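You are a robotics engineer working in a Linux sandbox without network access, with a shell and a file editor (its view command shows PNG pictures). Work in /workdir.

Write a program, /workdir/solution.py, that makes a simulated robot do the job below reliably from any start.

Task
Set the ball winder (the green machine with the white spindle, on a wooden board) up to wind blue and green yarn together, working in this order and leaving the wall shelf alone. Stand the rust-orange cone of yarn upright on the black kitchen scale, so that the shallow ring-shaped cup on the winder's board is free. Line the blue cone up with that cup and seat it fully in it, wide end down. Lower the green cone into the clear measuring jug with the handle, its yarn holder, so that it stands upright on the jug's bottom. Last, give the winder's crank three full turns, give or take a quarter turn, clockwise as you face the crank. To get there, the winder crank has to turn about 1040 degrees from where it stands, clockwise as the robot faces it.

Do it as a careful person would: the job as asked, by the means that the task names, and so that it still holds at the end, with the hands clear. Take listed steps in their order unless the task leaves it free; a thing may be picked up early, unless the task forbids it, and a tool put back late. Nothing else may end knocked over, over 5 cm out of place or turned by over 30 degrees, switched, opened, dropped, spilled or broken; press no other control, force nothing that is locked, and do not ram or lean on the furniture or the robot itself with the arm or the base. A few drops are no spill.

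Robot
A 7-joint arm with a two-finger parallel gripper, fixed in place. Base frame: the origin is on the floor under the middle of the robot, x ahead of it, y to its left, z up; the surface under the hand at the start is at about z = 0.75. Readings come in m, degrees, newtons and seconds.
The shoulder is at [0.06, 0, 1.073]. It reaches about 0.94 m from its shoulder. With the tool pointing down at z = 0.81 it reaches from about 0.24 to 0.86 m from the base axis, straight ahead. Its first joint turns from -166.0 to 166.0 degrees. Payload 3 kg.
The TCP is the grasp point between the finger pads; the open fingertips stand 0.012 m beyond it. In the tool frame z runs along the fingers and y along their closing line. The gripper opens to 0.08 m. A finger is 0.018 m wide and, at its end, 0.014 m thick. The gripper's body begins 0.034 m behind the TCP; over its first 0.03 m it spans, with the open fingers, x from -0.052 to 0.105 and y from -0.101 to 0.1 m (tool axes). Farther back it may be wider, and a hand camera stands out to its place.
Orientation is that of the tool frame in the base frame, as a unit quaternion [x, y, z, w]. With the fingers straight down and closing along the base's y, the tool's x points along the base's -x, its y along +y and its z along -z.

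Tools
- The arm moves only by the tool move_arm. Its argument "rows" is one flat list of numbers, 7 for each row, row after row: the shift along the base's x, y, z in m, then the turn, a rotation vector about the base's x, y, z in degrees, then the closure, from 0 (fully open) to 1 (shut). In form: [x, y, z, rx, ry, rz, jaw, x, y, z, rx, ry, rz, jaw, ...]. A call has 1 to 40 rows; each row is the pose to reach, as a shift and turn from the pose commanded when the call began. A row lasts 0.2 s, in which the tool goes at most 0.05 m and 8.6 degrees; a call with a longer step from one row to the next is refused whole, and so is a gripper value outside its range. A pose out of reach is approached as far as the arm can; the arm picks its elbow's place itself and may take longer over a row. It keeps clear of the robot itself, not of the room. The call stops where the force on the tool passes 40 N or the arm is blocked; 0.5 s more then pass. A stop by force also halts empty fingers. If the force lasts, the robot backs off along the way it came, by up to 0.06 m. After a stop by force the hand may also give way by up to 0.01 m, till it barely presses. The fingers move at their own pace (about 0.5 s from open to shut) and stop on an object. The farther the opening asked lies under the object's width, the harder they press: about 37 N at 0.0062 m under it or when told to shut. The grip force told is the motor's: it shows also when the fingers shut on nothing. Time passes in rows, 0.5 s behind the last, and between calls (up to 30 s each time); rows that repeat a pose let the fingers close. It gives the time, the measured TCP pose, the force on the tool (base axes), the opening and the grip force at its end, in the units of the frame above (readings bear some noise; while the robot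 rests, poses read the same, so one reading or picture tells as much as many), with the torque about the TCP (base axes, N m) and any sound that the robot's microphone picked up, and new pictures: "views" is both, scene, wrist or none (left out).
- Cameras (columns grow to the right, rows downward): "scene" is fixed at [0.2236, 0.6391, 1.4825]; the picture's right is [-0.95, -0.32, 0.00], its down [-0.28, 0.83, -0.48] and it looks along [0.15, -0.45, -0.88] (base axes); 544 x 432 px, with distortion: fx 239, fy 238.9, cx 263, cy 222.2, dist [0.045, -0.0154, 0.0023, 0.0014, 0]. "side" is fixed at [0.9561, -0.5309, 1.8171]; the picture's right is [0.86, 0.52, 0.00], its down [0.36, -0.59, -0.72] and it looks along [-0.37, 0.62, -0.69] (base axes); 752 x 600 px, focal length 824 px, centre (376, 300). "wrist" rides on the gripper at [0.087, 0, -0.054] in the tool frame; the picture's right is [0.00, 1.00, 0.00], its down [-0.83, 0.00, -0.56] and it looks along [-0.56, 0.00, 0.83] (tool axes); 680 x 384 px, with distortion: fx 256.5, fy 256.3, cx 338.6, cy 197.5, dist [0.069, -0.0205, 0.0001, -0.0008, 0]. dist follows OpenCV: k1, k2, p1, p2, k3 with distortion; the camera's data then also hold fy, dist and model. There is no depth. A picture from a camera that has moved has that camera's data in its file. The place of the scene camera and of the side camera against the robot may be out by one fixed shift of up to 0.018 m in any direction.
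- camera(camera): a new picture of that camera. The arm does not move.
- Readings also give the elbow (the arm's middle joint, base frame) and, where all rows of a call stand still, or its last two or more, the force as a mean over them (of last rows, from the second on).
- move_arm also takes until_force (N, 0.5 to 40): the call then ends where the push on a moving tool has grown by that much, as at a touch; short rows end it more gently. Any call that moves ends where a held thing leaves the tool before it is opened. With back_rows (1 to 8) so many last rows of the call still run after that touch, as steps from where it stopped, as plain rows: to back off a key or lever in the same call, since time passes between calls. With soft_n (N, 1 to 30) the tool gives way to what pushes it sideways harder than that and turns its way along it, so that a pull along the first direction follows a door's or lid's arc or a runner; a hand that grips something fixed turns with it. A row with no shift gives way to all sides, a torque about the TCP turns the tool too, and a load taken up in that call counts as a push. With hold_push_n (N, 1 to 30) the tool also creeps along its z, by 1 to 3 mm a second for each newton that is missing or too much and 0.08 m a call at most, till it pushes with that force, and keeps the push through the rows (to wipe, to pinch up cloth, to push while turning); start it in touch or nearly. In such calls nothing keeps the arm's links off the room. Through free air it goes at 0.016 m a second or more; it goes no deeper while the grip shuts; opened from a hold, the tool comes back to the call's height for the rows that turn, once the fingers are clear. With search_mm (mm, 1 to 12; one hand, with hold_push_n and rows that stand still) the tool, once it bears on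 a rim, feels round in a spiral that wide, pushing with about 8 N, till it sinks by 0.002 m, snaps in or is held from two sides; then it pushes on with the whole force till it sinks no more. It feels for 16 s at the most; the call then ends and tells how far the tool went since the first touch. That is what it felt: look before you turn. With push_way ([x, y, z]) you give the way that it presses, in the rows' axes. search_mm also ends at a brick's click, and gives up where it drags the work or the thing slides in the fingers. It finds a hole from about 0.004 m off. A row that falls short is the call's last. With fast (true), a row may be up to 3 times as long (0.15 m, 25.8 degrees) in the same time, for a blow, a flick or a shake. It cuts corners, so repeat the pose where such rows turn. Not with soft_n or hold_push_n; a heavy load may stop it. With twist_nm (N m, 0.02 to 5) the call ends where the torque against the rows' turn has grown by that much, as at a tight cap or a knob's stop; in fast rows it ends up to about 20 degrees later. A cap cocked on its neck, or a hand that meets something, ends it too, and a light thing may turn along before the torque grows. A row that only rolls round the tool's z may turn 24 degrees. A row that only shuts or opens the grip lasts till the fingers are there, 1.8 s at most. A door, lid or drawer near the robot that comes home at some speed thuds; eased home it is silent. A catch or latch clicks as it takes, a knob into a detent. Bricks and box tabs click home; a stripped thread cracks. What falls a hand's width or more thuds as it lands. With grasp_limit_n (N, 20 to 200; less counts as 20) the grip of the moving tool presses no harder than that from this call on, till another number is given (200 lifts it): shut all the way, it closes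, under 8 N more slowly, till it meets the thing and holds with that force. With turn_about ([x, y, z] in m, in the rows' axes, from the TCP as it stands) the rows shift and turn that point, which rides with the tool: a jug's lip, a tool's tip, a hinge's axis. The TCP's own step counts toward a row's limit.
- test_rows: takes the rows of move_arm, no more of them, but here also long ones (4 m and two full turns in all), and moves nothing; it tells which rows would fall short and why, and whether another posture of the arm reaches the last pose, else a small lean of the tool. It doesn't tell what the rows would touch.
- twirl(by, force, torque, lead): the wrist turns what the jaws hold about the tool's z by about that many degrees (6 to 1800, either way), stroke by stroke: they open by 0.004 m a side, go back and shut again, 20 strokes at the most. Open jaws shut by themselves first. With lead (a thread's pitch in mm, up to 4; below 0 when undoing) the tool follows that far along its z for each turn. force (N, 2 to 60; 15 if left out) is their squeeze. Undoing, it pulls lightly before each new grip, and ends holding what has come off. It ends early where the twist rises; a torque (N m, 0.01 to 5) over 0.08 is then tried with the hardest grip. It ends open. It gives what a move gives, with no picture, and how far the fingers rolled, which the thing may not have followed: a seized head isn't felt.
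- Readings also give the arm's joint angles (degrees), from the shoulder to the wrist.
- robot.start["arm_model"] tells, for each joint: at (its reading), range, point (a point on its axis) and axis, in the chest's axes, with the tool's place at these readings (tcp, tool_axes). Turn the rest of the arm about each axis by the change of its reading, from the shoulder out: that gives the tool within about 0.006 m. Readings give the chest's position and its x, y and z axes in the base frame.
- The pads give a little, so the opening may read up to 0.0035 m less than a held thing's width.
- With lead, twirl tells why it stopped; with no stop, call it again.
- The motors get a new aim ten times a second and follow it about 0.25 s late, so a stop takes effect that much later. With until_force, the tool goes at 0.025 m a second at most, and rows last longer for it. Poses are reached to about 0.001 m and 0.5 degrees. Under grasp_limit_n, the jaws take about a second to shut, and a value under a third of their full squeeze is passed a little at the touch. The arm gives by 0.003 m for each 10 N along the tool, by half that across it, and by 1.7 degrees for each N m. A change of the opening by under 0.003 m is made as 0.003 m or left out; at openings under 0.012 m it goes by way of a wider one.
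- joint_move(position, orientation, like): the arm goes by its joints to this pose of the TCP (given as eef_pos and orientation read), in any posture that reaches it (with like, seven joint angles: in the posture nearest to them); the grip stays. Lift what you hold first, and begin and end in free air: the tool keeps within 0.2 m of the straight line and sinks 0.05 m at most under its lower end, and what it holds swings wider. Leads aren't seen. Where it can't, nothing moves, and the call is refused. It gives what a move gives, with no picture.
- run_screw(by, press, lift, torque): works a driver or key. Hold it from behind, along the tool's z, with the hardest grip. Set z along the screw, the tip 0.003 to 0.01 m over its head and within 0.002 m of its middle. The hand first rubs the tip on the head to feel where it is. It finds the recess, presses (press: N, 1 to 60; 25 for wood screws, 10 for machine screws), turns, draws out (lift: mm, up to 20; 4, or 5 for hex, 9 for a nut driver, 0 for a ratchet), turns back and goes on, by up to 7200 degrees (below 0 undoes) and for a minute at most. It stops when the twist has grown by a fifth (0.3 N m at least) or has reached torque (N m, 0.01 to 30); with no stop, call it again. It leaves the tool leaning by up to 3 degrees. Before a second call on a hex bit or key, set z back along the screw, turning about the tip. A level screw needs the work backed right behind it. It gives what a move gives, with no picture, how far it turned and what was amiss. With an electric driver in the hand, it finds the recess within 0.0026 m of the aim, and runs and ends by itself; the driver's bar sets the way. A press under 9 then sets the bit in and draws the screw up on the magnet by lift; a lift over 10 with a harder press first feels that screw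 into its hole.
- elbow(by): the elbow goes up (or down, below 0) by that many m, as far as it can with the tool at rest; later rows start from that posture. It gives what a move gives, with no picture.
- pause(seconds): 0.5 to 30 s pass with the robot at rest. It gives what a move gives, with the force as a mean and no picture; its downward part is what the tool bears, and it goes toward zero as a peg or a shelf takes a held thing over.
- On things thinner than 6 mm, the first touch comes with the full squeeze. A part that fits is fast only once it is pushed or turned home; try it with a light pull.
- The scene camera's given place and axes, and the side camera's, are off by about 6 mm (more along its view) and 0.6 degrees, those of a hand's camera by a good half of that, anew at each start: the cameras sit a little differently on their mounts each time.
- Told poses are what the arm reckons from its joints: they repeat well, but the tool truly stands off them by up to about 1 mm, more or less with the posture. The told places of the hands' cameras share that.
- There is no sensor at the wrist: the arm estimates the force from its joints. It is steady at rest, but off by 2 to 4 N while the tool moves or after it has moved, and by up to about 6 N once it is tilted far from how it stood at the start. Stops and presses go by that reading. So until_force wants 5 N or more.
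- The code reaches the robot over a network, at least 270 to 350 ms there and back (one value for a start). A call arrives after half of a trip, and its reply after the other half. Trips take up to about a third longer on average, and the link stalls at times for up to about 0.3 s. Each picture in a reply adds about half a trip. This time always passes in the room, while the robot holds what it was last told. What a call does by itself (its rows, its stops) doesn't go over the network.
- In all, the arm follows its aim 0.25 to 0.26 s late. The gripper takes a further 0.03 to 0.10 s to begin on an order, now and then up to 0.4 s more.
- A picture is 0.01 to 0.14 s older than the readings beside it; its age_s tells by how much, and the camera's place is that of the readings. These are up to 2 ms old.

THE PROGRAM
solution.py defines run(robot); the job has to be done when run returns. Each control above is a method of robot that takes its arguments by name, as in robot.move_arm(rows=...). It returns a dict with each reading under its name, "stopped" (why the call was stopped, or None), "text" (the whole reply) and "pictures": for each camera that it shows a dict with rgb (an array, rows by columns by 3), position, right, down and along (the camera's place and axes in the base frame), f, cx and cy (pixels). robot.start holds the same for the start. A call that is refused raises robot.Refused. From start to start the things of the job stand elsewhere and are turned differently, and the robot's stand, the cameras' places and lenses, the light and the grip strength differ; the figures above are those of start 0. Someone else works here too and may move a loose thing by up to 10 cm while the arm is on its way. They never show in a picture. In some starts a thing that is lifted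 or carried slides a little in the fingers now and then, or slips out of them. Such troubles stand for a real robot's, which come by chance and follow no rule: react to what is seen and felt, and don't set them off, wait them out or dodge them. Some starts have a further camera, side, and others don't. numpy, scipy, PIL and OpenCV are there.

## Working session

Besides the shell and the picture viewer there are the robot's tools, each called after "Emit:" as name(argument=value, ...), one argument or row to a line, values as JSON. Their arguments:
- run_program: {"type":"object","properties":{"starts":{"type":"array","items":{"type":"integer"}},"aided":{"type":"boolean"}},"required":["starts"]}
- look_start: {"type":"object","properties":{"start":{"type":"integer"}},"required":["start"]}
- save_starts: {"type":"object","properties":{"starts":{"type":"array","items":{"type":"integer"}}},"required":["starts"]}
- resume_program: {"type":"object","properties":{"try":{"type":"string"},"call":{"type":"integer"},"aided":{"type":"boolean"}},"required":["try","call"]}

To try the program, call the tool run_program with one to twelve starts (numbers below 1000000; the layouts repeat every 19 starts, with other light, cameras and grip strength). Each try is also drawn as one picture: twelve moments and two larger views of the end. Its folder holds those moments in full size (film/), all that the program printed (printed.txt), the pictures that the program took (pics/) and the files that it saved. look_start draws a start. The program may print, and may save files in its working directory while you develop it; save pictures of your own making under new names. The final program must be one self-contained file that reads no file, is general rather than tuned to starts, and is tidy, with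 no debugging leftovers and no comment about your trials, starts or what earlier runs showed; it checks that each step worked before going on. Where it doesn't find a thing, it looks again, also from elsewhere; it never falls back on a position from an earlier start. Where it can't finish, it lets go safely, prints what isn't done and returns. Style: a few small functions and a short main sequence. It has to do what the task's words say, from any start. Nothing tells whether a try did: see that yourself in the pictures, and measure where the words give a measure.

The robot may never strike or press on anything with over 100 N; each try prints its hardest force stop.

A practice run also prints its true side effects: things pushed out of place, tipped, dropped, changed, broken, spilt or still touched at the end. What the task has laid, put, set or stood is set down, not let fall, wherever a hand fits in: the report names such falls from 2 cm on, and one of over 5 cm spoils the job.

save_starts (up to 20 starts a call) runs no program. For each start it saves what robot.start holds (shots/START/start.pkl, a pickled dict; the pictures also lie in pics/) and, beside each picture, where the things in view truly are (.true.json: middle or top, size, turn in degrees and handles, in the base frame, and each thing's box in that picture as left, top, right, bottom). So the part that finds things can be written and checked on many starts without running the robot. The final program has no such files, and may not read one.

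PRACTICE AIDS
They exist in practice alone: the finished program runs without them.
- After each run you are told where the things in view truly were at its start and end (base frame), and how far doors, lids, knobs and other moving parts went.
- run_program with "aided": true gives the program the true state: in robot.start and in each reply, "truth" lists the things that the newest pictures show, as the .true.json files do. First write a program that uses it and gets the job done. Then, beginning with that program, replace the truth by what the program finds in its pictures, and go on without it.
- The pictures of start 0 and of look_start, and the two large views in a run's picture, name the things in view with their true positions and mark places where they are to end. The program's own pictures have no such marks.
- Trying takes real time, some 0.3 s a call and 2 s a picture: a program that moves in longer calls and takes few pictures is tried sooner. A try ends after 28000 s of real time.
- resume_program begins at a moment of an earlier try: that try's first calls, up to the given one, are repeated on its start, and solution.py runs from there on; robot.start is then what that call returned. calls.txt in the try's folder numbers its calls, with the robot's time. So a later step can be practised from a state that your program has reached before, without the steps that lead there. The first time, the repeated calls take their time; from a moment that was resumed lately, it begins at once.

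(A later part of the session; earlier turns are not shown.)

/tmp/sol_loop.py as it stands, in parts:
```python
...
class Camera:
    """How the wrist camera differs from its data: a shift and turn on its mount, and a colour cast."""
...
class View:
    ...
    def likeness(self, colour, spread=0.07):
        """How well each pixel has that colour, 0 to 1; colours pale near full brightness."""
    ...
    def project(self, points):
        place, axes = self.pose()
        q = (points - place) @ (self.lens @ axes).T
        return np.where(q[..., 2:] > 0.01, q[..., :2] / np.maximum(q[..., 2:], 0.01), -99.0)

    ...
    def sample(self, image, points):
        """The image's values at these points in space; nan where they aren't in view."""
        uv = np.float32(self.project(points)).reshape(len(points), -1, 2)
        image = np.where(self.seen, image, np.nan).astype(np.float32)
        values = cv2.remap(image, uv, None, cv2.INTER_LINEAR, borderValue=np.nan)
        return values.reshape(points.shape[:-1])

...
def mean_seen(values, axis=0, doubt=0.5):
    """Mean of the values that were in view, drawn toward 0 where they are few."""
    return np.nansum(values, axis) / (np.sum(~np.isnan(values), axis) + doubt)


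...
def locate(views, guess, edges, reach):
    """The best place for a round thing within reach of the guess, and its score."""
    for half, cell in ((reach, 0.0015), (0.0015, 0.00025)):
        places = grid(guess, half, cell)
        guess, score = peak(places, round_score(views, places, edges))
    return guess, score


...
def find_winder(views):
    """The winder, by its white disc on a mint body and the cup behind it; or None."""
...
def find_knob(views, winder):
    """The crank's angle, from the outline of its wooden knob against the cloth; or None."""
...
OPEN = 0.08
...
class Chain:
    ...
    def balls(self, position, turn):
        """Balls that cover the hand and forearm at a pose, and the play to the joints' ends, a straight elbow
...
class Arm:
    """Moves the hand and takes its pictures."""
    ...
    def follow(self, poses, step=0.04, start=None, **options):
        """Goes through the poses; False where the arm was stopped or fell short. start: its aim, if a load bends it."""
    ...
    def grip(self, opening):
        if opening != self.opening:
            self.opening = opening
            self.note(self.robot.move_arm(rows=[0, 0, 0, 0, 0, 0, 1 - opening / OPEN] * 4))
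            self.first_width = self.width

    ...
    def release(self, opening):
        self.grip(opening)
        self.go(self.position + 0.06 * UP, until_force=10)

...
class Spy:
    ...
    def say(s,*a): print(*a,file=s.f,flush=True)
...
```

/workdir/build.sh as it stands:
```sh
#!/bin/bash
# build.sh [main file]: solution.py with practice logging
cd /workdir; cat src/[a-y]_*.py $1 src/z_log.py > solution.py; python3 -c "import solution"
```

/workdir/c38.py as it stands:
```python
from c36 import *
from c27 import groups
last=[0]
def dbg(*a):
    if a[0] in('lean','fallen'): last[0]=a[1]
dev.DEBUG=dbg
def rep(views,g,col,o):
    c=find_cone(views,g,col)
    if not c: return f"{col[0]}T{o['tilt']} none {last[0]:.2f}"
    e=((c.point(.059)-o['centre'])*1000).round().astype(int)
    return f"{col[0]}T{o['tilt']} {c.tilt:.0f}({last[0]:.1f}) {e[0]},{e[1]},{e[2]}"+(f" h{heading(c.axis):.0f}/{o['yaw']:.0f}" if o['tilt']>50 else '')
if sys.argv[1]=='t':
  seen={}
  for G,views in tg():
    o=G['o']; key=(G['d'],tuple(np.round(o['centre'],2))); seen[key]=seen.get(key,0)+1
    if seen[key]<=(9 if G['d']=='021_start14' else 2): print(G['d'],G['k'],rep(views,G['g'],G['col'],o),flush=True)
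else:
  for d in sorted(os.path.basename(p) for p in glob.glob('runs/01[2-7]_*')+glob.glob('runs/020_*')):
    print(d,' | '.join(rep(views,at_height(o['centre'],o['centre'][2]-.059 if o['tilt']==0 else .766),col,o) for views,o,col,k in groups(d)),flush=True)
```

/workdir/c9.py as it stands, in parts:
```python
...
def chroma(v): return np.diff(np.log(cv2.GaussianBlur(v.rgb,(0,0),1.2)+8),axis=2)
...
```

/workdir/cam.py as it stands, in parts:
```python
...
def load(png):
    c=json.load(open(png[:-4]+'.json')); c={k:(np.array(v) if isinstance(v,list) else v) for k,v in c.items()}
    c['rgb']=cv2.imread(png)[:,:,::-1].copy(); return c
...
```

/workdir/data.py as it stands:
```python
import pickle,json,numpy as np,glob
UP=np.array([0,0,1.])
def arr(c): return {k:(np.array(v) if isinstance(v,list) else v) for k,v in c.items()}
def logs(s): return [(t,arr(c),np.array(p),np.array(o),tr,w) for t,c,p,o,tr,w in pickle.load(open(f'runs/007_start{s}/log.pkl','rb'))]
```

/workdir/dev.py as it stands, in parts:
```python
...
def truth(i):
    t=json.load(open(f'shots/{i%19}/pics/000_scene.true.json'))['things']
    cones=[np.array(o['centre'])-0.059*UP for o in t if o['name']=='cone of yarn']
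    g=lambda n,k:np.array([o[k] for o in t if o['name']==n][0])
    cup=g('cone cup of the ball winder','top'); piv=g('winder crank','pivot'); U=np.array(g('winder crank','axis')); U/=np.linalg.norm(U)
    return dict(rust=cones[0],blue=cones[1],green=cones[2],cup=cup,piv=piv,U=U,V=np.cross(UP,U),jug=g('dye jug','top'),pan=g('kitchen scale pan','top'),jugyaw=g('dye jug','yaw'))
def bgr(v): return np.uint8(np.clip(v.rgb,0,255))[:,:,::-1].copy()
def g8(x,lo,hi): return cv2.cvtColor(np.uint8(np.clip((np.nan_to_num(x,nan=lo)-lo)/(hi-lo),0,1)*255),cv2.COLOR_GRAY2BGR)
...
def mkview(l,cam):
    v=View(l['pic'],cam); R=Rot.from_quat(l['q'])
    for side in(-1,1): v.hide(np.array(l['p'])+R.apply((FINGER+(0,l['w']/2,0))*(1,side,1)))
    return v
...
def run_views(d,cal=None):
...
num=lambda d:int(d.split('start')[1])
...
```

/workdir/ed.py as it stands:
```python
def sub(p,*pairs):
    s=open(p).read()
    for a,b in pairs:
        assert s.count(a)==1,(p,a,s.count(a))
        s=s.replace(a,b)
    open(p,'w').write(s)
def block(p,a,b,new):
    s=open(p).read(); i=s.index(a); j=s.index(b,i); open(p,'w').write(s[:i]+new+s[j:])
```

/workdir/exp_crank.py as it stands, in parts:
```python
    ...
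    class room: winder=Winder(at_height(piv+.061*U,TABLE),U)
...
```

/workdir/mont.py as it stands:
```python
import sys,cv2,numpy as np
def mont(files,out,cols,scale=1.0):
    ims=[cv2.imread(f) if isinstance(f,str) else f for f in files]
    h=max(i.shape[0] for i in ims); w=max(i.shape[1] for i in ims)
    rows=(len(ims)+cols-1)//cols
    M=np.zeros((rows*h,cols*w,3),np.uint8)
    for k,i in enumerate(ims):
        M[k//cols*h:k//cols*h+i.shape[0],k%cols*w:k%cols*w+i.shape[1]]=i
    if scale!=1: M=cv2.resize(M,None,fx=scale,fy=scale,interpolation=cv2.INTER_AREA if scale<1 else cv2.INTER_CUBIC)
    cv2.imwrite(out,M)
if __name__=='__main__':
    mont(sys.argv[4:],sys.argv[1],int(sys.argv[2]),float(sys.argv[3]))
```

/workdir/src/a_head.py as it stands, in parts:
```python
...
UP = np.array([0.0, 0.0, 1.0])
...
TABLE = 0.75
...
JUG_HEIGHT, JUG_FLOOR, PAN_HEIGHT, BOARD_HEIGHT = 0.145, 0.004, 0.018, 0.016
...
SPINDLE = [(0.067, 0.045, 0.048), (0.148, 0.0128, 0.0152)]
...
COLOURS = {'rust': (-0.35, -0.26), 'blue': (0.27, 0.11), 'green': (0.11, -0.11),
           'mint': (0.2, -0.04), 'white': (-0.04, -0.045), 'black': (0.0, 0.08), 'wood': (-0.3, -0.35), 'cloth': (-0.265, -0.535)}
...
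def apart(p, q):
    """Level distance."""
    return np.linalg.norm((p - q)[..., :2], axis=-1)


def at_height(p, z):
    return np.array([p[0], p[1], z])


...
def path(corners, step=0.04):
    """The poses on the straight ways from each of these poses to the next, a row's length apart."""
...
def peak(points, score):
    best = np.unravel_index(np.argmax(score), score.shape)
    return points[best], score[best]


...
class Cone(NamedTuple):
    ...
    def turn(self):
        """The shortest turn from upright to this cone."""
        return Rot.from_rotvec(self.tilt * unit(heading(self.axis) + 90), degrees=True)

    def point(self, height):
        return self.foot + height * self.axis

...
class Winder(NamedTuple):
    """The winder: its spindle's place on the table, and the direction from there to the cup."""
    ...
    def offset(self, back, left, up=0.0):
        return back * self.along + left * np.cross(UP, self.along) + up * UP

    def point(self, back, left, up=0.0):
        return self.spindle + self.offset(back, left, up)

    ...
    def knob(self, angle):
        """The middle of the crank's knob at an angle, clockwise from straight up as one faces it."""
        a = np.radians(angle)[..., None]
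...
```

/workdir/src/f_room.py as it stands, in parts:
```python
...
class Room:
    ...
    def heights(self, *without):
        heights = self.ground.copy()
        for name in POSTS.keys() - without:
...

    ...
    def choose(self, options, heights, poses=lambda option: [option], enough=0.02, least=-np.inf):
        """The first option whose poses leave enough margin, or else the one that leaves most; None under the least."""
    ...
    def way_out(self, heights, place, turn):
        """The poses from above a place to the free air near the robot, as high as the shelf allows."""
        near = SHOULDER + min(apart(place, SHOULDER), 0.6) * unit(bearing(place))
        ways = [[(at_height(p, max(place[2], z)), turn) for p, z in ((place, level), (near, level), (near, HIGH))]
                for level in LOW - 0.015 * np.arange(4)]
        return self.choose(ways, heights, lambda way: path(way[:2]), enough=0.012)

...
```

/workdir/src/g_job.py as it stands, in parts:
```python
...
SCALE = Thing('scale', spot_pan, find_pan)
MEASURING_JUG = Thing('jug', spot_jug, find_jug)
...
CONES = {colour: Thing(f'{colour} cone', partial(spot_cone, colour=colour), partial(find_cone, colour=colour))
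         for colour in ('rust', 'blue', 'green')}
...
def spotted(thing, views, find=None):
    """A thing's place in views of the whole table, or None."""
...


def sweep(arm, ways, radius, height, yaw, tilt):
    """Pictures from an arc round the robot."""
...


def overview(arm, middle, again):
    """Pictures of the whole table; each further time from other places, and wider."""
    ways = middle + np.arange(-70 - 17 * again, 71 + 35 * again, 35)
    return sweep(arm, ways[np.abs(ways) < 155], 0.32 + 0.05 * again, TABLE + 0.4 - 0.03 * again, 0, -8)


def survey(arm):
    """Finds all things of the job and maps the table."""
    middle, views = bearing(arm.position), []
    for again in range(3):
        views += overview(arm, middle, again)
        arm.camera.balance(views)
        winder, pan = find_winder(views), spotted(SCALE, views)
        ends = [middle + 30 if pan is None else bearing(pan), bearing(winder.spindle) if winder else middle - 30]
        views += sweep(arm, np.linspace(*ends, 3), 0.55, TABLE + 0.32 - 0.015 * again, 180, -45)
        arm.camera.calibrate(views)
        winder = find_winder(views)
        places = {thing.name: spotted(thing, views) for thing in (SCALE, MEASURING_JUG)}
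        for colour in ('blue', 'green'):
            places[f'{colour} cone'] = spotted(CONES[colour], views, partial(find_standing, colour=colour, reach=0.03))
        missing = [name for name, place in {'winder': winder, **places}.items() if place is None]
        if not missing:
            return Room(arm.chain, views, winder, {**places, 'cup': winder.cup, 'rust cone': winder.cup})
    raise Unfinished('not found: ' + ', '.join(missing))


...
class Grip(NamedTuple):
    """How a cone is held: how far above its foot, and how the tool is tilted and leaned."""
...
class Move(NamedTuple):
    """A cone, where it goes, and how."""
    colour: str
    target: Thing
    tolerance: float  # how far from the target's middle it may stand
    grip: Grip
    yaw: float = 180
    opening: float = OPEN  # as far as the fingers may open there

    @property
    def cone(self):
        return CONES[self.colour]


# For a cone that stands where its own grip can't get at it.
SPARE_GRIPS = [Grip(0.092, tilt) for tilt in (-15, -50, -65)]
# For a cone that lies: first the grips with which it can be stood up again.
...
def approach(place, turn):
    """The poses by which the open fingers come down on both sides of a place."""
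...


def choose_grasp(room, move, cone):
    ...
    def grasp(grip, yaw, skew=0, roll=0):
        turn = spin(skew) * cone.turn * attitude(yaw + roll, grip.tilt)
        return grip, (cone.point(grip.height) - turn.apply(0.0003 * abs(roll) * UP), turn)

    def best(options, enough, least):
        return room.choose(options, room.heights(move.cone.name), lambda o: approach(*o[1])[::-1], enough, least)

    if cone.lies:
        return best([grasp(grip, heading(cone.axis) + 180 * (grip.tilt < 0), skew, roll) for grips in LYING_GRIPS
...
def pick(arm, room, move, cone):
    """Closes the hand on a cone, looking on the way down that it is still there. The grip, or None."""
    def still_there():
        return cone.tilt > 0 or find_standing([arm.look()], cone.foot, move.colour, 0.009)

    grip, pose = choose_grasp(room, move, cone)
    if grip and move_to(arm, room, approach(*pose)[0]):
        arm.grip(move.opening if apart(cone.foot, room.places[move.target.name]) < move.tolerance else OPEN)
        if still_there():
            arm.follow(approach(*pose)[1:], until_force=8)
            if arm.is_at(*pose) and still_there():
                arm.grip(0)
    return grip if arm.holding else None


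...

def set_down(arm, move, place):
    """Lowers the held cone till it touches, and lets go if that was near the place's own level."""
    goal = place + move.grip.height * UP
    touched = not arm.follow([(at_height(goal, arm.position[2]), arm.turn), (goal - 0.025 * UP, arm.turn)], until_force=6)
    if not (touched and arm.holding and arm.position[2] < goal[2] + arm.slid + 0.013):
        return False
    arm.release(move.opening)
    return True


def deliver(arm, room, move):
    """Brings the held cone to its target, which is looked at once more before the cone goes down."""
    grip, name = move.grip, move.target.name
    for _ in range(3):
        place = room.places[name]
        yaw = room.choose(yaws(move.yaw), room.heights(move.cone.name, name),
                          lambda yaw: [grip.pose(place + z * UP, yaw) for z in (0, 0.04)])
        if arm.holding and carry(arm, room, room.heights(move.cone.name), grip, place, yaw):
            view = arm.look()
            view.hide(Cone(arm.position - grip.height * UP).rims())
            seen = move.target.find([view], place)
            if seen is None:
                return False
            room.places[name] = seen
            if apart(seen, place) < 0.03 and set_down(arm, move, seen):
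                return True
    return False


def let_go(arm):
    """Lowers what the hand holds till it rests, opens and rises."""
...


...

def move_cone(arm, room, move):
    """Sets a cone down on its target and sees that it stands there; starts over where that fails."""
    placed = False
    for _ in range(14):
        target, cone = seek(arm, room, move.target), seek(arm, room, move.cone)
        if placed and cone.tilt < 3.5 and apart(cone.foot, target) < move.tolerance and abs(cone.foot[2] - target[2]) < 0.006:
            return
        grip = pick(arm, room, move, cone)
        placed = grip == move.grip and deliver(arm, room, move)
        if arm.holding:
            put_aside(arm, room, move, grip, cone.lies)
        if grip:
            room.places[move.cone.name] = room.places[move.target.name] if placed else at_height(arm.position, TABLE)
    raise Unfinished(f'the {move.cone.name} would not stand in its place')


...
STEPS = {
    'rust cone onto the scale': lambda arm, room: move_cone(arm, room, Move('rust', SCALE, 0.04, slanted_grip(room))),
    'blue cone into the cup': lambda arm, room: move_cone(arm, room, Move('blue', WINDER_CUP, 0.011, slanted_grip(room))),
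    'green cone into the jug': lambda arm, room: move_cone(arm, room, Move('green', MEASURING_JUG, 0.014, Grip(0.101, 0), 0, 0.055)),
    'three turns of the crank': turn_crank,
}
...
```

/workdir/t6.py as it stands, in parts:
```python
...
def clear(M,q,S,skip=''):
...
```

```bash
cd /workdir && python3 - <<'E'
from ed import *
sub('src/f_room.py',("lambda way: path(way[:2]), enough=0.012)","lambda way: [p for p in path(way[:2]) if self.chain.balls(*p)], enough=0.012)"))
block('src/g_job.py',"    ways = middle + np.arange(-70","\n\ndef survey(",'''    ends = np.clip(middle + (70 + 25 * again) * np.array([-1, 1]), -95 - 15 * again, 95 + 15 * again)
    return sweep(arm, np.linspace(*ends, 5 + again), 0.32 + 0.06 * again, TABLE + 0.4 - 0.03 * again, 0, -8)
''')
block('src/g_job.py',"def set_down(","def deliver(",'''def set_down(arm, move, place):
    """Lowers the held cone till it touches or the hand may go no deeper; lets go if it is then on the place's level."""
    goal = place + move.grip.height * UP
    arm.follow([(at_height(goal, z), arm.turn) for z in (arm.position[2], max(goal[2] - 0.025, move.deepest))], until_force=6)
    if not (arm.holding and -0.02 < arm.position[2] - goal[2] < arm.slid + 0.013):
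        return False
    arm.release(move.opening)
    return True


''')
sub('src/g_job.py',("    opening: float = OPEN  # as far as the fingers may open there\n","    opening: float = OPEN  # as far as the fingers may open there\n    deepest: float = TABLE  # as low as the hand may go there\n"),
("Grip(0.101, 0), 0, 0.055))","Grip(0.101, 0), 0, 0.055, TABLE + JUG_HEIGHT - 0.032))"))
E
for f in runs/0{1[4-7],20,26}_*/log.txt; do echo -n "$(basename $(dirname $f)): "; grep "\. knob" $f | awk '{printf "%s:%s/%s ", $3,$4,$5}'; echo; done | grep "/"
```

```text
014_start0: 42.0:0.7/0.35 180.0:0.66/0.18 177.0:0.66/0.17 13.0:0.44/0.23 
014_start11: 39.0:0.47/0.26 17.0:0.42/0.19 
015_start10: 38.0:0.62/0.25 168.0:0.72/0.16 152.0:0.76/0.25 336.0:0.5/0.21 15.0:0.47/0.19 
015_start14: 38.0:0.83/0.35 155.0:0.82/0.24 15.0:0.54/0.23 
017_start2: 43.0:0.5/0.23 27.0:0.32/0.17 
017_start3: 37.0:0.53/0.38 118.0:0.48/0.43 144.0:0.56/0.18 134.0:0.66/0.19 16.0:0.44/0.21 
017_start5: 38.0:0.75/0.32 159.0:0.76/0.24 15.0:0.56/0.24 
017_start6: 43.0:0.38/0.22 19.0:0.45/0.32 
017_start7: 42.0:0.54/0.26 126.0:0.65/0.28 19.0:0.52/0.25 
020_start12: 40.0:0.65/0.27 155.0:0.75/0.28 16.0:0.58/0.26 
020_start13: 40.0:0.6/0.32 11.0:0.39/0.19 
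020_start2: 41.0:0.46/0.24 30.0:0.36/0.16 
020_start4: 40.0:0.75/0.31 18.0:0.71/0.16 
020_start8: 40.0:0.55/0.25 15.0:0.45/0.18 
026_start1: 44.0:0.45/0.29 26.0:0.38/0.16 
026_start15: 36.0:0.76/0.3 11.0:0.56/0.18 
026_start16: 41.0:0.78/0.32 18.0:0.54/0.22 
026_start17: 40.0:0.57/0.28 19.0:0.47/0.13 
026_start18: 40.0:0.64/0.24 17.0:0.67/0.15 
026_start9: 41.0:0.82/0.35 12.0:0.41/0.18 
```

```bash
cd /workdir && cat > c41.py <<'E'
from dev import *
import dev
dev.DEBUG=lambda *a:None
out=[]
for d in sorted(os.path.basename(p) for p in glob.glob('runs/01[2-9]_*')+glob.glob('runs/02[06]*')):
    if not os.path.exists(f'runs/{d}/log.pkl'): continue
    try: V,L=run_views(d)
    except Exception as e: continue
    S=truth(num(d)); k=0
    while k<len(L)-1:
        if 'see_crank' in L[k]['who'] and 'see_crank' in L[k+1]['who']:
            a=[o['now'] for l in L[k:k+2] for o in l['truth'] or [] if o['name']=='winder crank']
            if a: out.append(dict(d=d,k=k,L=L[k:k+2],a=a[0],cast=V.cam.cast,mount=V.cam.mount,w=Winder(at_height(S['piv']+.061*S['U'],TABLE),S['U'])._asdict()))
            k+=1
        k+=1
pickle.dump(out,open('knobs.pkl','wb')); print(len(out))
E
python3 c41.py; cat > c42.py <<'E'
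from dev import *
import dev
R=[0]
def dbg(*a): R[0]=a
dev.DEBUG=dbg
def kg():
    for G in pickle.load(open('knobs.pkl','rb')):
        cam=Camera(); cam.cast,cam.mount=G['cast'],G['mount']; views=[mkview(l,cam) for l in G['L']]; w=Winder(**G['w'])
        sp,_=locate(views,w.spindle,SPINDLE,.004)
        yield G,views,Winder(sp,w.along)
if __name__=='__main__':
  ims=[]; o=[]
  for G,views,w in kg():
    find_knob(views,w); _,a,b,c=R[0]; e=(a-G['a']+180)%360-180
    o.append(f"{G['d'][:3]}s{num(G['d'])} {G['a']%360:.0f}:{e:+.0f} {b:.2f}/{c:.2f}")
    if b<.42 or b-c<.1:
        for v in views:
            u=v.project(w.knob(np.array(G['a']))).astype(int); im=np.hstack([bgr(v)[u[1]-45:u[1]+45,u[0]-45:u[0]+45],g8(v.likeness('wood',.12),0,1)[u[1]-45:u[1]+45,u[0]-45:u[0]+45]]); ims.append(cv2.resize(im,None,fx=2,fy=2))
  print(' | '.join(o)); mont(ims,'v/a.png',4)
E
python3 c42.py
```

```text
56
012s10 40:-2 0.78/0.30 | 012s10 164:+3 0.67/0.38 | 012s10 158:+2 0.68/0.33 | 012s10 11:+0 0.67/0.20 | 014s0 40:+0 0.70/0.35 | 014s0 178:+3 0.66/0.17 | 014s0 174:+3 0.66/0.18 | 014s0 18:-6 0.44/0.23 | 014s11 40:+0 0.47/0.26 | 014s11 18:+4 0.43/0.19 | 015s10 40:-2 0.62/0.25 | 015s10 166:+3 0.71/0.16 | 015s10 148:+4 0.75/0.25 | 015s10 336:-1 0.50/0.21 | 015s10 14:-1 0.47/0.19 | 015s14 40:-2 0.83/0.36 | 015s14 153:+2 0.82/0.24 | 015s14 16:-1 0.55/0.23 | 017s2 40:+3 0.50/0.23 | 017s2 21:+7 0.33/0.17 | 017s3 40:+1 0.52/0.36 | 017s3 116:-2 0.52/0.37 | 017s3 144:+2 0.56/0.18 | 017s3 136:-2 0.67/0.19 | 017s3 11:+4 0.44/0.21 | 017s5 40:-1 0.75/0.32 | 017s5 157:+0 0.76/0.25 | 017s5 18:-0 0.56/0.23 | 017s6 40:+3 0.38/0.22 | 017s6 21:-3 0.44/0.31 | 017s7 40:+2 0.54/0.27 | 017s7 122:+4 0.65/0.28 | 017s7 19:-0 0.53/0.26 | 020s12 40:-1 0.66/0.25 | 020s12 153:+3 0.75/0.29 | 020s12 17:-1 0.58/0.26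 | 020s13 40:+0 0.60/0.32 | 020s13 17:-5 0.38/0.20 | 020s2 40:+0 0.48/0.24 | 020s2 19:+10 0.36/0.16 | 020s4 40:+0 0.75/0.31 | 020s4 19:-1 0.70/0.16 | 020s8 40:+0 0.56/0.24 | 020s8 15:-1 0.46/0.17 | 026s1 40:+3 0.45/0.29 | 026s1 21:+4 0.36/0.16 | 026s15 40:-4 0.76/0.30 | 026s15 12:-0 0.56/0.18 | 026s16 40:+1 0.78/0.32 | 026s16 19:-1 0.54/0.22 | 026s17 40:-1 0.58/0.31 | 026s17 15:+2 0.47/0.14 | 026s18 40:+0 0.64/0.24 | 026s18 18:-1 0.66/0.15 | 026s9 40:+2 0.82/0.36 | 026s9 18:-5 0.40/0.18
```

View /workdir/v/a.png

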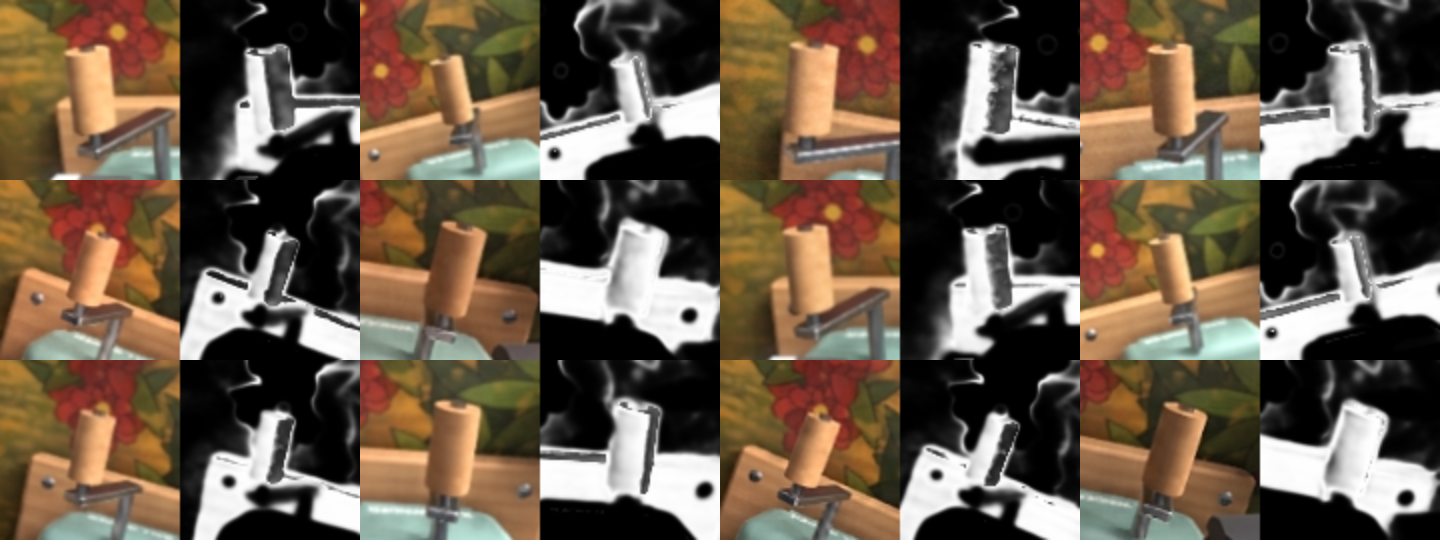

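```bash
cd /workdir && cat > c43.py <<'E'
from c42 import *
def fk(views,winder,mode):
    angles = np.arange(0, 360, 1.0)
    inner, outer = (winder.knob(angles)[:, None] + np.array(
        [winder.offset(u, side * wide) for side in (-1, 1) for u in np.linspace(-0.012, 0.012, 7)]
        + [winder.offset(-long, v) for v in np.linspace(-0.004, 0.004, 4)])
        for wide, long in ((0.005, 0.012), (0.0105, 0.022)))
    def im(v):
        c=COLOURS['wood']+v.camera.cast; pal=np.clip((275 - v.rgb.max(2, keepdims=True)) / 50, 0.5, 1)
        t=pal if mode==0 else 1 if mode==1 else np.clip((v.chroma@c/(c@c))[...,None],pal,1)
        return np.exp(-.5*np.sum((v.chroma-t*c)**2,2)/(.12 if mode<3 else .09)**2)
    score = mean_seen(np.hstack([v.sample(im(v), inner) - v.sample(im(v), outer) for v in views]), 1)
    angle, best = peak(angles, score)
    return angle,best,score[np.abs((angles - angle + 180) % 360 - 180) > 20].max()
A=[]
for G,views,w in kg():
    A.append([[(r[0]-G['a']+180)%360-180,r[1],r[1]-r[2]] for m in range(4) for r in [fk(views,w,m)]])
A=np.array(A)
for m in range(4): print(m,'err rms',np.sqrt(np.mean(A[:,m,0]**2)).round(1),'max',np.abs(A[:,m,0]).max().round(),'best min',np.sort(A[:,m,1])[:4],'gap min',np.sort(A[:,m,2])[:4])
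E
python3 c43.py
```

```text
0 err rms 2.9 max 10.0 best min [0.326 0.357 0.359 0.381] gap min [0.124 0.148 0.16  0.163]
1 err rms 1.3 max 3.0 best min [0.469 0.479 0.481 0.494] gap min [0.247 0.27  0.27  0.298]
2 err rms 1.2 max 3.0 best min [0.503 0.514 0.518 0.528] gap min [0.252 0.279 0.292 0.308]
3 err rms 1.7 max 5.0 best min [0.512 0.533 0.538 0.554] gap min [0.25  0.274 0.309 0.317]
```

```bash
cd /workdir && python3 - <<'E'
from ed import *
block('src/b_view.py','''        """How well each pixel has that colour''',"        if colour == 'rust'",'''        """How well each pixel has that colour, 0 to 1; colours may pale near full brightness."""
        tint, palest = COLOURS[colour] + self.camera.cast, np.clip((275 - self.rgb.max(2)) / 50, 0.5, 1)
        strength = np.clip(self.chroma @ tint / (tint @ tint + 1e-6), palest, 1)
        near = np.exp(-0.5 * np.sum((self.chroma - strength[..., None] * tint) ** 2, 2) / spread ** 2)
''')
E
cat > c44.py <<'E'
from dev import *
import dev
R=[]
dev.DEBUG=lambda *a:R.append(a)
seen=set()
for d in sorted((os.path.basename(p) for p in glob.glob('runs/01[2-7]_*')+glob.glob('runs/02[06]*')),reverse=True):
    if num(d) in seen: continue
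    seen.add(num(d)); V,L=run_views(d); V=V[:sum("survey" in l["who"] for l in L[:9])]; S=truth(num(d)); R.clear()
    w=find_winder(V); P={'cup':w.cup,'pan':spotted(SCALE,V),'jug':spotted(MEASURING_JUG,V)}
    for c in('blue','green'): P[c]=spotted(CONES[c],V,partial(find_standing,colour=c,reach=.03))
    print(d,len(V),*[f'{k}:{apart(p,S[k])*1000:.1f}' if p is not None else k+':NONE' for k,p in P.items()],'|',*[r[0]+' '+'/'.join(f'{x:.2f}' for x in r[1:]) for r in R],flush=True)
E
python3 c44.py > o1.txt & (python3 c38.py t | grep -v 020_start9; python3 c38.py u | grep -o "[rbg]T0 [^|]*" | awk '{split($2,a,"[()]"); k=substr($1,1,1); if(a[2]>m[k])m[k]=a[2]; if(a[1]!="0")print}END{for(k in m)print k,m[k]}') > o2.txt; wait; cat o1.txt o2.txt
```

```text
026_start9 7 cup:1.7 pan:4.1 jug:1.1 blue:3.2 green:1.5 | winder 0.74/0.26 pan 0.85 jug 0.28/0.28/0.07/0.03 stand 0.90/0.66 stand 0.88/0.77
026_start18 7 cup:1.0 pan:6.1 jug:1.3 blue:1.4 green:0.9 | winder 0.74/0.29 pan 0.85 jug 0.19/0.19/0.03/0.05 stand 0.88/0.78 stand 0.89/0.78
026_start17 6 cup:1.9 pan:4.5 jug:1.7 blue:2.1 green:3.0 | winder 0.71/0.30 pan 0.84 jug 0.24/0.24/0.03/0.04 stand 0.92/0.71 stand 0.92/0.76
026_start16 8 cup:2.3 pan:0.0 jug:1.0 blue:3.9 green:3.2 | winder 0.72/0.29 pan 0.87 jug 0.32/0.32/0.05/0.02 stand 0.88/0.64 stand 0.90/0.76
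026_start15 7 cup:2.2 pan:5.0 jug:2.4 blue:1.5 green:0.8 | winder 0.72/0.20 pan 0.85 jug 0.22/0.22/0.03/0.05 stand 0.80/0.74 stand 0.92/0.78
026_start1 8 cup:0.7 pan:4.1 jug:1.1 blue:2.8 green:2.1 | winder 0.67/0.26 pan 0.86 jug 0.31/0.31/0.08/0.05 stand 0.89/0.71 stand 0.93/0.88
020_start8 8 cup:2.9 pan:3.2 jug:1.8 blue:2.3 green:2.0 | winder 0.70/0.31 pan 0.85 jug 0.18/0.18/0.03/0.01 stand 0.90/0.75 stand 0.91/0.90
020_start4 8 cup:1.7 pan:6.1 jug:2.1 blue:0.9 green:0.6 | winder 0.68/0.33 pan 0.85 jug 0.23/0.23/0.03/0.05 stand 0.90/0.73 stand 0.91/0.92
020_start2 8 cup:2.1 pan:4.5 jug:0.6 blue:1.0 green:1.0 | winder 0.70/0.30 pan 0.79 jug 0.16/0.16/0.03/0.03 stand 0.93/0.70 stand 0.94/0.72
020_start13 8 cup:0.5 pan:4.1 jug:0.9 blue:2.1 green:0.5 | winder 0.72/0.25 pan 0.84 jug 0.26/0.26/0.03/0.06 stand 0.88/0.69 stand 0.90/0.73
020_start12 8 cup:1.5 pan:1.0 jug:1.8 blue:2.0 green:1.3 | winder 0.74/0.32 pan 0.86 jug 0.29/0.29/0.05/0.04 stand 0.90/0.72 stand 0.93/0.89
017_start7 8 cup:2.1 pan:5.0 jug:1.5 blue:0.0 green:2.1 | winder 0.70/0.23 pan 0.84 jug 0.22/0.22/0.05/0.05 stand 0.88/0.76 stand 0.92/0.78
017_start6 8 cup:1.3 pan:5.1 jug:0.0 blue:1.6 green:1.1 | winder 0.71/0.34 pan 0.83 jug 0.16/0.16/0.05/0.04 stand 0.93/0.72 stand 0.95/0.83
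017_start5 8 cup:2.2 pan:1.0 jug:1.0 blue:1.8 green:2.1 | winder 0.71/0.24 pan 0.84 jug 0.33/0.33/0.03/0.06 stand 0.83/0.72 stand 0.88/0.80
017_start3 7 cup:1.3 pan:0.0 jug:1.4 blue:1.3 green:1.7 | winder 0.71/0.15 pan 0.85 jug 0.19/0.19/0.05/0.03 stand 0.86/0.73 stand 0.93/0.83
016_start10 8 cup:2.1 pan:5.1 jug:1.3 blue:0.8 green:0.5 | winder 0.68/0.23 pan 0.84 jug 0.15/0.15/0.03/0.03 stand 0.93/0.79 stand 0.91/0.88
015_start14 8 cup:2.7 pan:4.1 jug:0.7 blue:1.3 green:1.6 | winder 0.72/0.32 pan 0.85 jug 0.25/0.25/0.03/0.07 stand 0.91/0.70 stand 0.91/0.90
014_start11 7 cup:2.9 pan:5.1 jug:1.3 blue:1.1 green:1.6 | winder 0.72/0.24 pan 0.83 jug 0.23/0.23/0.07/0.05 stand 0.88/0.61 stand 0.91/0.76
014_start0 8 cup:1.0 pan:4.5 jug:0.6 blue:1.5 green:0.9 | winder 0.71/0.23 pan 0.78 jug 0.18/0.18/0.05/0.03 stand 0.88/0.71 stand 0.91/0.85
013_start1 31 bT96 96(1.5) 3,-1,0 h-15/80
013_start1 35 bT96 97(1.5) 2,-2,0 h-17/79
014_start17 12 rT15 16(15.6) 0,1,-2
014_start17 17 rT96 97(1.5) -3,2,1 h138/-172
014_start17 21 rT96 98(1.4) -3,2,2 h137/-172
015_start17 12 rT101 101(1.5) 0,2,2 h38/-47
015_start17 16 rT101 103(1.5) 0,2,1 h37/-47
016_start10 13 bT96 97(1.4) -1,2,0 h116/-5
017_start2 23 bT12 13(12.6) 0,0,-5
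017_start2 29 bT6 6(6.2) -1,-1,-3
020_start4 30 bT7 6(6.1) 1,-2,-4
021_start10 231 rT20 20(19.7) -1,0,1
021_start14 14 rT9 0(8.9) -5,-7,-5
021_start14 114 rT18 18(17.6) -1,2,11
021_start14 198 rT101 99(1.7) -2,-2,1 h-101/177
021_start14 209 rT101 102(1.8) -1,-1,1 h-101/177
021_start14 212 rT101 104(1.7) -2,-2,-2 h-102/177
021_start14 215 rT101 101(1.7) -3,-1,1 h-102/177
021_start14 219 rT101 98(1.6) -1,-4,0 h-99/177
021_start14 223 rT101 101(1.7) -2,-1,2 h-102/177
021_start14 226 rT101 101(1.8) -1,-2,3 h-101/177
021_start14 232 rT101 102(1.8) -2,-1,0 h-101/177
021_start14 240 rT101 101(1.8) -1,-2,1 h-100/177
021_start17 209 rT7 0(7.6) 7,0,-4
021_start17 212 rT7 0(6.4) 7,0,-4
021_start9 31 rT20 20(20.2) 1,-1,-6
021_start9 37 rT20 19(19.5) 0,-1,1
021_start9 116 rT96 96(1.2) -3,1,1 h-164/-79
b 3.5
r 6.0
g 4.4
```

```bash
cd /workdir && python3 - <<'E'
from ed import *
sub('src/g_job.py',("""        return CONES[self.colour]
""","""        return CONES[self.colour]

    def is_there(self, room, cone):
        return apart(cone.foot, room.places[self.target.name]) < self.tolerance
"""),
("""        return grip, (cone.point(grip.height) - turn.apply(0.0003 * abs(roll) * UP), turn)
""","""        place = cone.point(grip.height) - turn.apply(0.0003 * abs(roll) * UP)
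        return grip, (at_height(place, max(place[2], deepest)), turn)
"""),
("room.choose(options, room.heights(move.cone.name), lambda o: approach(*o[1])[::-1], enough, least)\n\n",
 "room.choose(options, heights, lambda option: approach(*option[1])[::-1], enough, least)\n\n"
 "    heights, deepest = room.heights(move.cone.name), TABLE\n"
 "    if move.is_there(room, cone):\n"
 "        heights, deepest = room.heights(move.cone.name, move.target.name), move.deepest\n"),
("move.opening if apart(cone.foot, room.places[move.target.name]) < move.tolerance else OPEN","move.opening if move.is_there(room, cone) else OPEN"),
("cone.tilt < 3.5 and apart(cone.foot, target) < move.tolerance and","cone.tilt == 0 and move.is_there(room, cone) and"))
E
cat > exp_jug.py <<'E'

def run(robot):
    arm=Arm(robot); room=survey(arm)
    for k in range(4):
        SPY.say(f'#### move {k}')
        try: STEPS['green cone into the jug'](arm,room)
        except Unfinished as e:
            let_go(arm); print('FAILED at move',k,e); return
    print('loop done')
E
./build.sh exp_jug.py
```

```text
(no output)
```

Emit:
run_program(
  starts=[1,16],
  aided=true,
)

```text
start 1: the program ran to its end; ended at 239 s after 125 calls; force stops 0; side effects: none; picture: runs/027_start1/film.png
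truly, at the start (base frame, m): cone of yarn middle [0.357, -0.824, 0.825], turned -135.0 degrees; kitchen scale pan top [0.628, -0.303, 0.768], turned -135.0 degrees; cone of yarn middle [0.091, -0.494, 0.809], turned -35.0 degrees; cone cup of the ball winder top [0.357, -0.824, 0.766], turned -135.0 degrees; cone of yarn middle [0.114, -0.285, 0.809], turned 128.0 degrees; dye jug top [0.365, -0.12, 0.754], turned 91.0 degrees; winder crank middle [0.161, -0.654, 0.83], turned to 40.0 degrees (shut 0.0, open 360.0); measuring jug middle [0.365, -0.106, 0.822], turned 91.0 degrees; index card middle [0.414, -0.385, 0.75], turned -135.0 degrees; kitchen scale tare button middle [0.515, -0.268, 0.769], slid to -0.0 (shut 0.0, open 0.002); counter key middle [0.235, -0.543, 0.807], slid to -0.0 (shut 0.0, open 0.005); ink pad middle [0.523, -0.481, 0.758], turned -135.0 degrees; number wheel middle [0.248, -0.525, 0.777], turned to -0.0 degrees (shut 0.0, open 360.0); kitchen scale middle [0.615, -0.29, 0.759], turned -135.0 degrees; row counter middle [0.247, -0.53, 0.775], turned -135.0 degrees; cone of yarn middle [0.692, -0.508, 1.289], turned -135.0 degrees
truly, at the end (base frame, m): cone of yarn middle [0.357, -0.824, 0.825], turned -135.0 degrees; kitchen scale pan top [0.628, -0.303, 0.768], turned -135.0 degrees; cone of yarn middle [0.091, -0.494, 0.809], turned -35.0 degrees; cone cup of the ball winder top [0.357, -0.824, 0.766], turned -135.0 degrees; cone of yarn middle [0.365, -0.122, 0.813], turned 136.0 degrees; dye jug top [0.364, -0.122, 0.754], turned 92.0 degrees; winder crank middle [0.161, -0.654, 0.83], turned to 40.0 degrees (shut 0.0, open 360.0); measuring jug middle [0.364, -0.107, 0.822], turned 92.0 degrees; sponge middle [0.467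, 0.014, 0.766]; lock of wool middle [0.541, 0.138, 0.76], turned -135.0 degrees; lock of wool middle [0.58, 0.099, 0.76], turned -135.0 degrees; wire drum brush middle [0.647, 0.067, 0.761], turned -135.0 degrees; kitchen scale tare button middle [0.515, -0.268, 0.769], slid to -0.0 (shut 0.0, open 0.002); hanging batten middle [0.689, 0.018, 0.756], turned -135.0 degrees; kitchen scale middle [0.615, -0.29, 0.759], turned -135.0 degrees; index card middle [0.414, -0.385, 0.75], turned -135.0 degrees
truly, parts that move: winder crank turns from 0 (shut) to 360 (open) degrees: 40 at the start, 40 to 40 on the way, 40 at the end; kitchen scale tare button slides from 0 (shut) to 2 (open) mm: -0 at the start, -0 to -0 on the way, -0 at the end; counter key slides from 0 (shut) to 5 (open) mm: -0 at the start, -0 to -0 on the way, -0 at the end; number wheel turns from 0 (shut) to 360 (open) degrees: -0 at the start, -0 to -0 on the way, -0 at the end; carder feed roller turns from 0 (shut) to 360 (open) degrees: 0 at the start, 0 to 0 on the way, 0 at the end; mister trigger turns from 0 (shut) to 20 (open) degrees: -0 at the start, -0 to -0 on the way, -0 at the end; winder spindle turns from 0 (shut) to 360 (open) degrees: 200 at the start, 200 to 200 on the way, 200 at the end
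loop done
calls 125 pics 44 clock 238.5 cpu 24

start 16: the program ran to its end; ended at 356 s after 196 calls; force stops 0; side effects: none; picture: runs/027_start16/film.png
truly, at the start (base frame, m): cone of yarn middle [0.835, -0.38, 0.825], turned -90.0 degrees; kitchen scale pan top [0.658, 0.18, 0.768], turned -90.0 degrees; cone of yarn middle [0.345, -0.429, 0.809], turned 161.0 degrees; cone cup of the ball winder top [0.835, -0.38, 0.766], turned -90.0 degrees; cone of yarn middle [0.436, -0.309, 0.809], turned 141.0 degrees; dye jug top [0.325, 0.127, 0.754], turned 11.0 degrees; winder crank middle [0.576, -0.399, 0.83], turned to 40.0 degrees (shut 0.0, open 360.0); counter key middle [0.55, -0.268, 0.807], slid to -0.0 (shut 0.0, open 0.005); stirring stick middle [0.765, -0.253, 1.235], turned -90.0 degrees; number wheel middle [0.546, -0.246, 0.777], turned to -0.0 degrees (shut 0.0, open 360.0); row counter middle [0.55, -0.25, 0.775], turned -90.0 degrees; measuring jug middle [0.339, 0.13, 0.822], turned 11.0 degrees; index card middle [0.565, -0.03, 0.75], turned -90.0 degrees; kitchen scale tare button middle [0.554, 0.125, 0.769], slid to -0.0 (shut 0.0, open 0.002); glass storage jar middle [0.85, -0.05, 1.312], turned -90.0 degrees
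truly, at the end (base frame, m): cone of yarn middle [0.835, -0.38, 0.825], turned -90.0 degrees; kitchen scale pan top [0.658, 0.18, 0.768], turned -90.0 degrees; cone of yarn middle [0.345, -0.429, 0.809], turned 161.0 degrees; cone cup of the ball winder top [0.835, -0.38, 0.766], turned -90.0 degrees; cone of yarn middle [0.33, 0.131, 0.813], turned 0.0 degrees; dye jug top [0.329, 0.13, 0.754], turned 10.0 degrees; winder crank middle [0.576, -0.399, 0.83], turned to 40.0 degrees (shut 0.0, open 360.0); measuring jug middle [0.344, 0.133, 0.822], turned 10.0 degrees; sponge middle [0.32, 0.29, 0.766]; lock of wool middle [0.285, 0.43, 0.76], turned -90.0 degrees; lock of wool middle [0.34, 0.43, 0.76], turned -90.0 degrees; wire drum brush middle [0.41, 0.455, 0.761], turned -90.0 degrees; kitchen scale tare button middle [0.554, 0.125, 0.769], slid to -0.0 (shut 0.0, open 0.002); hanging batten middle [0.475, 0.45, 0.756], turned -90.0 degrees; kitchen scale middle [0.64, 0.18, 0.759], turned -90.0 degrees; sanding block middle [0.32, 0.57, 0.765], turned 0.0 degrees
truly, parts that move: winder crank turns from 0 (shut) to 360 (open) degrees: 40 at the start, 40 to 40 on the way, 40 at the end; counter key slides from 0 (shut) to 5 (open) mm: -0 at the start, -0 to -0 on the way, -0 at the end; number wheel turns from 0 (shut) to 360 (open) degrees: -0 at the start, -0 to -0 on the way, -0 at the end; kitchen scale tare button slides from 0 (shut) to 2 (open) mm: -0 at the start, -0 to -0 on the way, -0 at the end; carder feed roller turns from 0 (shut) to 360 (open) degrees: 0 at the start, 0 to 0 on the way, 0 at the end; mister trigger turns from 0 (shut) to 20 (open) degrees: -0 at the start, -0 to -0 on the way, -0 at the end; winder spindle turns from 0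 (shut) to 360 (open) degrees: 200 at the start, 200 to 200 on the way, 200 at the end; button box lid turns from 0 (shut) to 100 (open) degrees: -0 at the start, -0 to -0 on the way, -0 at the end
loop done
calls 196 pics 68 clock 355.9 cpu 33
```

```bash
cd /workdir && for s in 1 16; do echo == $s; grep "^####\|pick\|set_down\|carry\|MOVED\|tilt [1-9]" runs/027_start$s/log.txt | grep -v "PIC\|move_to\|release" | sed 's/ q \[[^]]*\]//; s/move_cone//; s/the commanded.*//' | cut -c1-170; done
```

```text
== 1
#### move 0
33 t65 move_ 4 pick/ [0.113, -0.287, 0.851] r0.29 tw-30 ti0 w 0.0801 F [1.8, -2.4, 2.3]  
35 t68 move_ 4 grip/pick/ [0.113, -0.287, 0.851] r0.29 tw-30 ti0 w 0.0512 F [1.4, -2.7, 2.3]  
36 t74 move_ 21 carry/deliver/ [0.364, -0.121, 1.045] r0.33 tw-50 ti-0 w 0.0512 F [2.4, -2.2, -1.0]  
      cone [ 0.364 -0.118  1.003] tilt 1 yaw 166.0 rel [ -0.   3. -42.]
38 t84 move_ 7 set_down/deliver/ [0.365, -0.121, 0.863] r0.33 tw-50 ti-0 w 0.0512 F [2.8, -1.5, -2.6]  
#### move 1
57 t116 move_ 4 grip/pick/ [0.366, -0.118, 0.923] r0.33 tw-40 ti0 w 0.0546 F [1.0, -3.8, 1.4]  
59 t120 move_ 4 pick/ [0.365, -0.118, 0.864] r0.33 tw-40 ti0 w 0.0546 F [0.1, -1.2, 0.2]  
61 t122 move_ 4 grip/pick/ [0.365, -0.118, 0.864] r0.33 tw-40 ti0 w 0.0493 F [0.6, -1.3, 0.2]  
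62 t125 move_ 6 carry/deliver/ [0.365, -0.121, 0.939] r0.33 tw-50 ti-0 w 0.0493 F [1.9, -1.7, 0.7]  
      cone [ 0.365 -0.12   0.889] tilt 1 yaw 156.0 rel [  0.   1. -50.]
64 t130 move_ 4 set_down/deliver/ [0.366, -0.122, 0.864] r0.33 tw-50 ti-0 w 0.0493 F [2.3, 0.3, 0.0]  
#### move 2
83 t162 move_ 4 grip/pick/ [0.365, -0.123, 0.923] r0.33 tw-40 ti0 w 0.0549 F [1.9, -1.7, 0.9]  
85 t166 move_ 4 pick/ [0.365, -0.122, 0.864] r0.33 tw-40 ti0 w 0.0549 F [0.9, 0.1, 0.9]  
87 t169 move_ 4 grip/pick/ [0.365, -0.122, 0.863] r0.33 tw-40 ti0 w 0.0496 F [1.4, -0.3, 1.5]  
88 t171 move_ 6 carry/deliver/ [0.365, -0.121, 0.94] r0.33 tw-50 ti-0 w 0.0496 F [1.5, -0.5, -1.2]  
      cone [ 0.365 -0.121  0.89 ] tilt 1 yaw 146.0 rel [  0.   0. -50.]
90 t176 move_ 4 set_down/deliver/ [0.365, -0.122, 0.864] r0.33 tw-50 ti-0 w 0.0496 F [1.5, 0.0, 0.2]  
#### move 3
109 t209 move_ 4 grip/pick/ [0.364, -0.122, 0.923] r0.33 tw-40 ti0 w 0.0554 F [1.2, -1.5, 1.6]  
111 t213 move_ 4 pick/ [0.364, -0.121, 0.863] r0.33 tw-40 ti0 w 0.0554 F [1.7, -1.7, 1.0]  
113 t216 move_ 4 grip/pick/ [0.364, -0.121, 0.863] r0.33 tw-40 ti0 w 0.0493 F [0.7, 0.6, 2.7]  
114 t218 move_ 6 carry/deliver/ [0.364, -0.122, 0.94] r0.33 tw-50 ti-0 w 0.0493 F [4.0, -1.4, -1.3]  
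      cone [ 0.364 -0.121  0.889] tilt 1 yaw 136.0 rel [  0.   1. -51.]
116 t223 move_ 4 set_down/deliver/ [0.365, -0.122, 0.864] r0.33 tw-50 ti-0 w 0.0493 F [2.5, 0.1, 1.7] stopped in row 4: the force on the tool changed by as much as was as
== 16
#### move 0
48 t89 move_ 4 pick/ [0.502, -0.378, 0.851] r0.58 tw30 ti0 w 0.08 F [0.0, -0.2, 1.3]  
50 t91 move_ 4 grip/pick/ [0.501, -0.378, 0.852] r0.58 tw30 ti0 w 0.0513 F [0.5, 0.2, 1.1]  
51 t96 move_ 25 carry/deliver/ [0.454, -0.021, 0.909] r0.39 tw-34 ti-0 w 0.0 F [-0.2, 0.6, 0.3] stopped in row 15: the held thing left the tool; 
71 t132 move_ 4 pick/ [0.454, -0.091, 0.851] r0.40 tw60 ti0 w 0.08 F [-0.4, -0.8, 1.2]  
73 t134 move_ 4 grip/pick/ [0.454, -0.091, 0.851] r0.40 tw60 ti0 w 0.0516 F [0.1, -0.9, 0.9]  
74 t141 move_ 22 carry/deliver/ [0.326, 0.126, 1.045] r0.29 tw-60 ti0 w 0.0513 F [0.3, -0.9, -0.5]  
76 t150 move_ 7 set_down/deliver/ [0.326, 0.128, 0.863] r0.29 tw-61 ti0 w 0.0499 F [-0.1, -0.3, -2.0]  
#### move 1
95 t182 move_ 4 grip/pick/ [0.326, 0.128, 0.923] r0.30 tw-90 ti-0 w 0.0548 F [-1.0, -1.5, 1.0]  
97 t186 move_ 4 pick/ [0.326, 0.128, 0.863] r0.30 tw-90 ti0 w 0.0548 F [0.2, -0.8, 0.1]  
99 t188 move_ 4 grip/pick/ [0.326, 0.128, 0.863] r0.30 tw-90 ti0 w 0.0499 F [0.2, -0.9, 1.8]  
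100 t190 move_ 9 carry/deliver/ [0.327, 0.129, 0.94] r0.30 tw-79 ti0 w 0.0 F [-0.3, -0.8, -0.3] stopped in row 4: the held thing left the tool; 
111 t208 move_ 4 grip/pick/ [0.337, 0.131, 0.922] r0.31 tw-60 ti-0 w 0.0551 F [-0.2, -0.5, 0.2]  
113 t212 move_ 4 pick/ [0.337, 0.131, 0.873] r0.31 tw-60 ti0 w 0.0548 F [-0.5, -1.0, 1.6] stopped in row 3: the force on the tool changed by as much as was asked; the com
124 t230 move_ 4 grip/pick/ [0.336, 0.13, 0.923] r0.30 tw-60 ti-0 w 0.0551 F [0.0, -0.3, 0.7]  
126 t234 move_ 4 pick/ [0.336, 0.129, 0.864] r0.30 tw-60 ti0 w 0.0548 F [-0.7, -2.4, 0.2] stopped in row 4: the force on the tool changed by as much as was asked; the com
      cone [0.336 0.13  0.814] tilt 1 yaw 30.0 rel [  0.   1. -50.]
      MOVED measuring jug [0.341 0.131 0.822] -> [0.344 0.133 0.823]
128 t236 move_ 4 grip/pick/ [0.336, 0.129, 0.864] r0.30 tw-60 ti0 w 0.0493 F [-0.4, -1.3, 0.4]  
129 t240 move_ 9 carry/deliver/ [0.328, 0.129, 0.94] r0.30 tw-90 ti-0 w 0.0493 F [-0.4, -0.9, -1.1]  
131 t244 move_ 4 set_down/deliver/ [0.33, 0.13, 0.864] r0.30 tw-90 ti-0 w 0.0493 F [-0.2, 0.5, 1.1] stopped in row 4: the force on the tool changed by as much as was aske
#### move 2
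150 t276 move_ 4 grip/pick/ [0.331, 0.131, 0.924] r0.30 tw-60 ti0 w 0.0551 F [-0.1, -0.6, -0.2]  
152 t280 move_ 4 pick/ [0.331, 0.132, 0.862] r0.30 tw-60 ti-0 w 0.0551 F [-0.3, -0.7, -0.1]  
154 t282 move_ 4 grip/pick/ [0.331, 0.132, 0.863] r0.30 tw-60 ti-0 w 0.0499 F [-0.3, -0.2, -0.4]  
155 t284 move_ 5 carry/deliver/ [0.33, 0.131, 0.94] r0.30 tw-60 ti-0 w 0.0499 F [-0.2, -1.4, -1.8]  
157 t289 move_ 4 set_down/deliver/ [0.331, 0.131, 0.863] r0.30 tw-60 ti-0 w 0.0499 F [-0.3, -0.8, -1.3]  
#### move 3
178 t324 move_ 4 grip/pick/ [0.33, 0.131, 0.924] r0.30 tw-60 ti0 w 0.0548 F [0.1, -0.7, 0.6]  
180 t328 move_ 4 pick/ [0.33, 0.131, 0.863] r0.30 tw-60 ti0 w 0.0548 F [-0.5, -1.3, 1.1]  
182 t331 move_ 4 grip/pick/ [0.33, 0.131, 0.863] r0.30 tw-60 ti0 w 0.0499 F [0.3, 0.5, -0.1]  
183 t333 move_ 5 carry/deliver/ [0.331, 0.131, 0.94] r0.30 tw-60 ti-0 w 0.0499 F [0.1, -0.4, -0.8]  
      cone [0.33  0.131 0.89 ] tilt 1 yaw 0.0 rel [ -1.   0. -50.]
185 t338 move_ 4 set_down/deliver/ [0.33, 0.131, 0.863] r0.30 tw-60 ti-0 w 0.0499 F [-0.5, -0.7, -0.7]  
```

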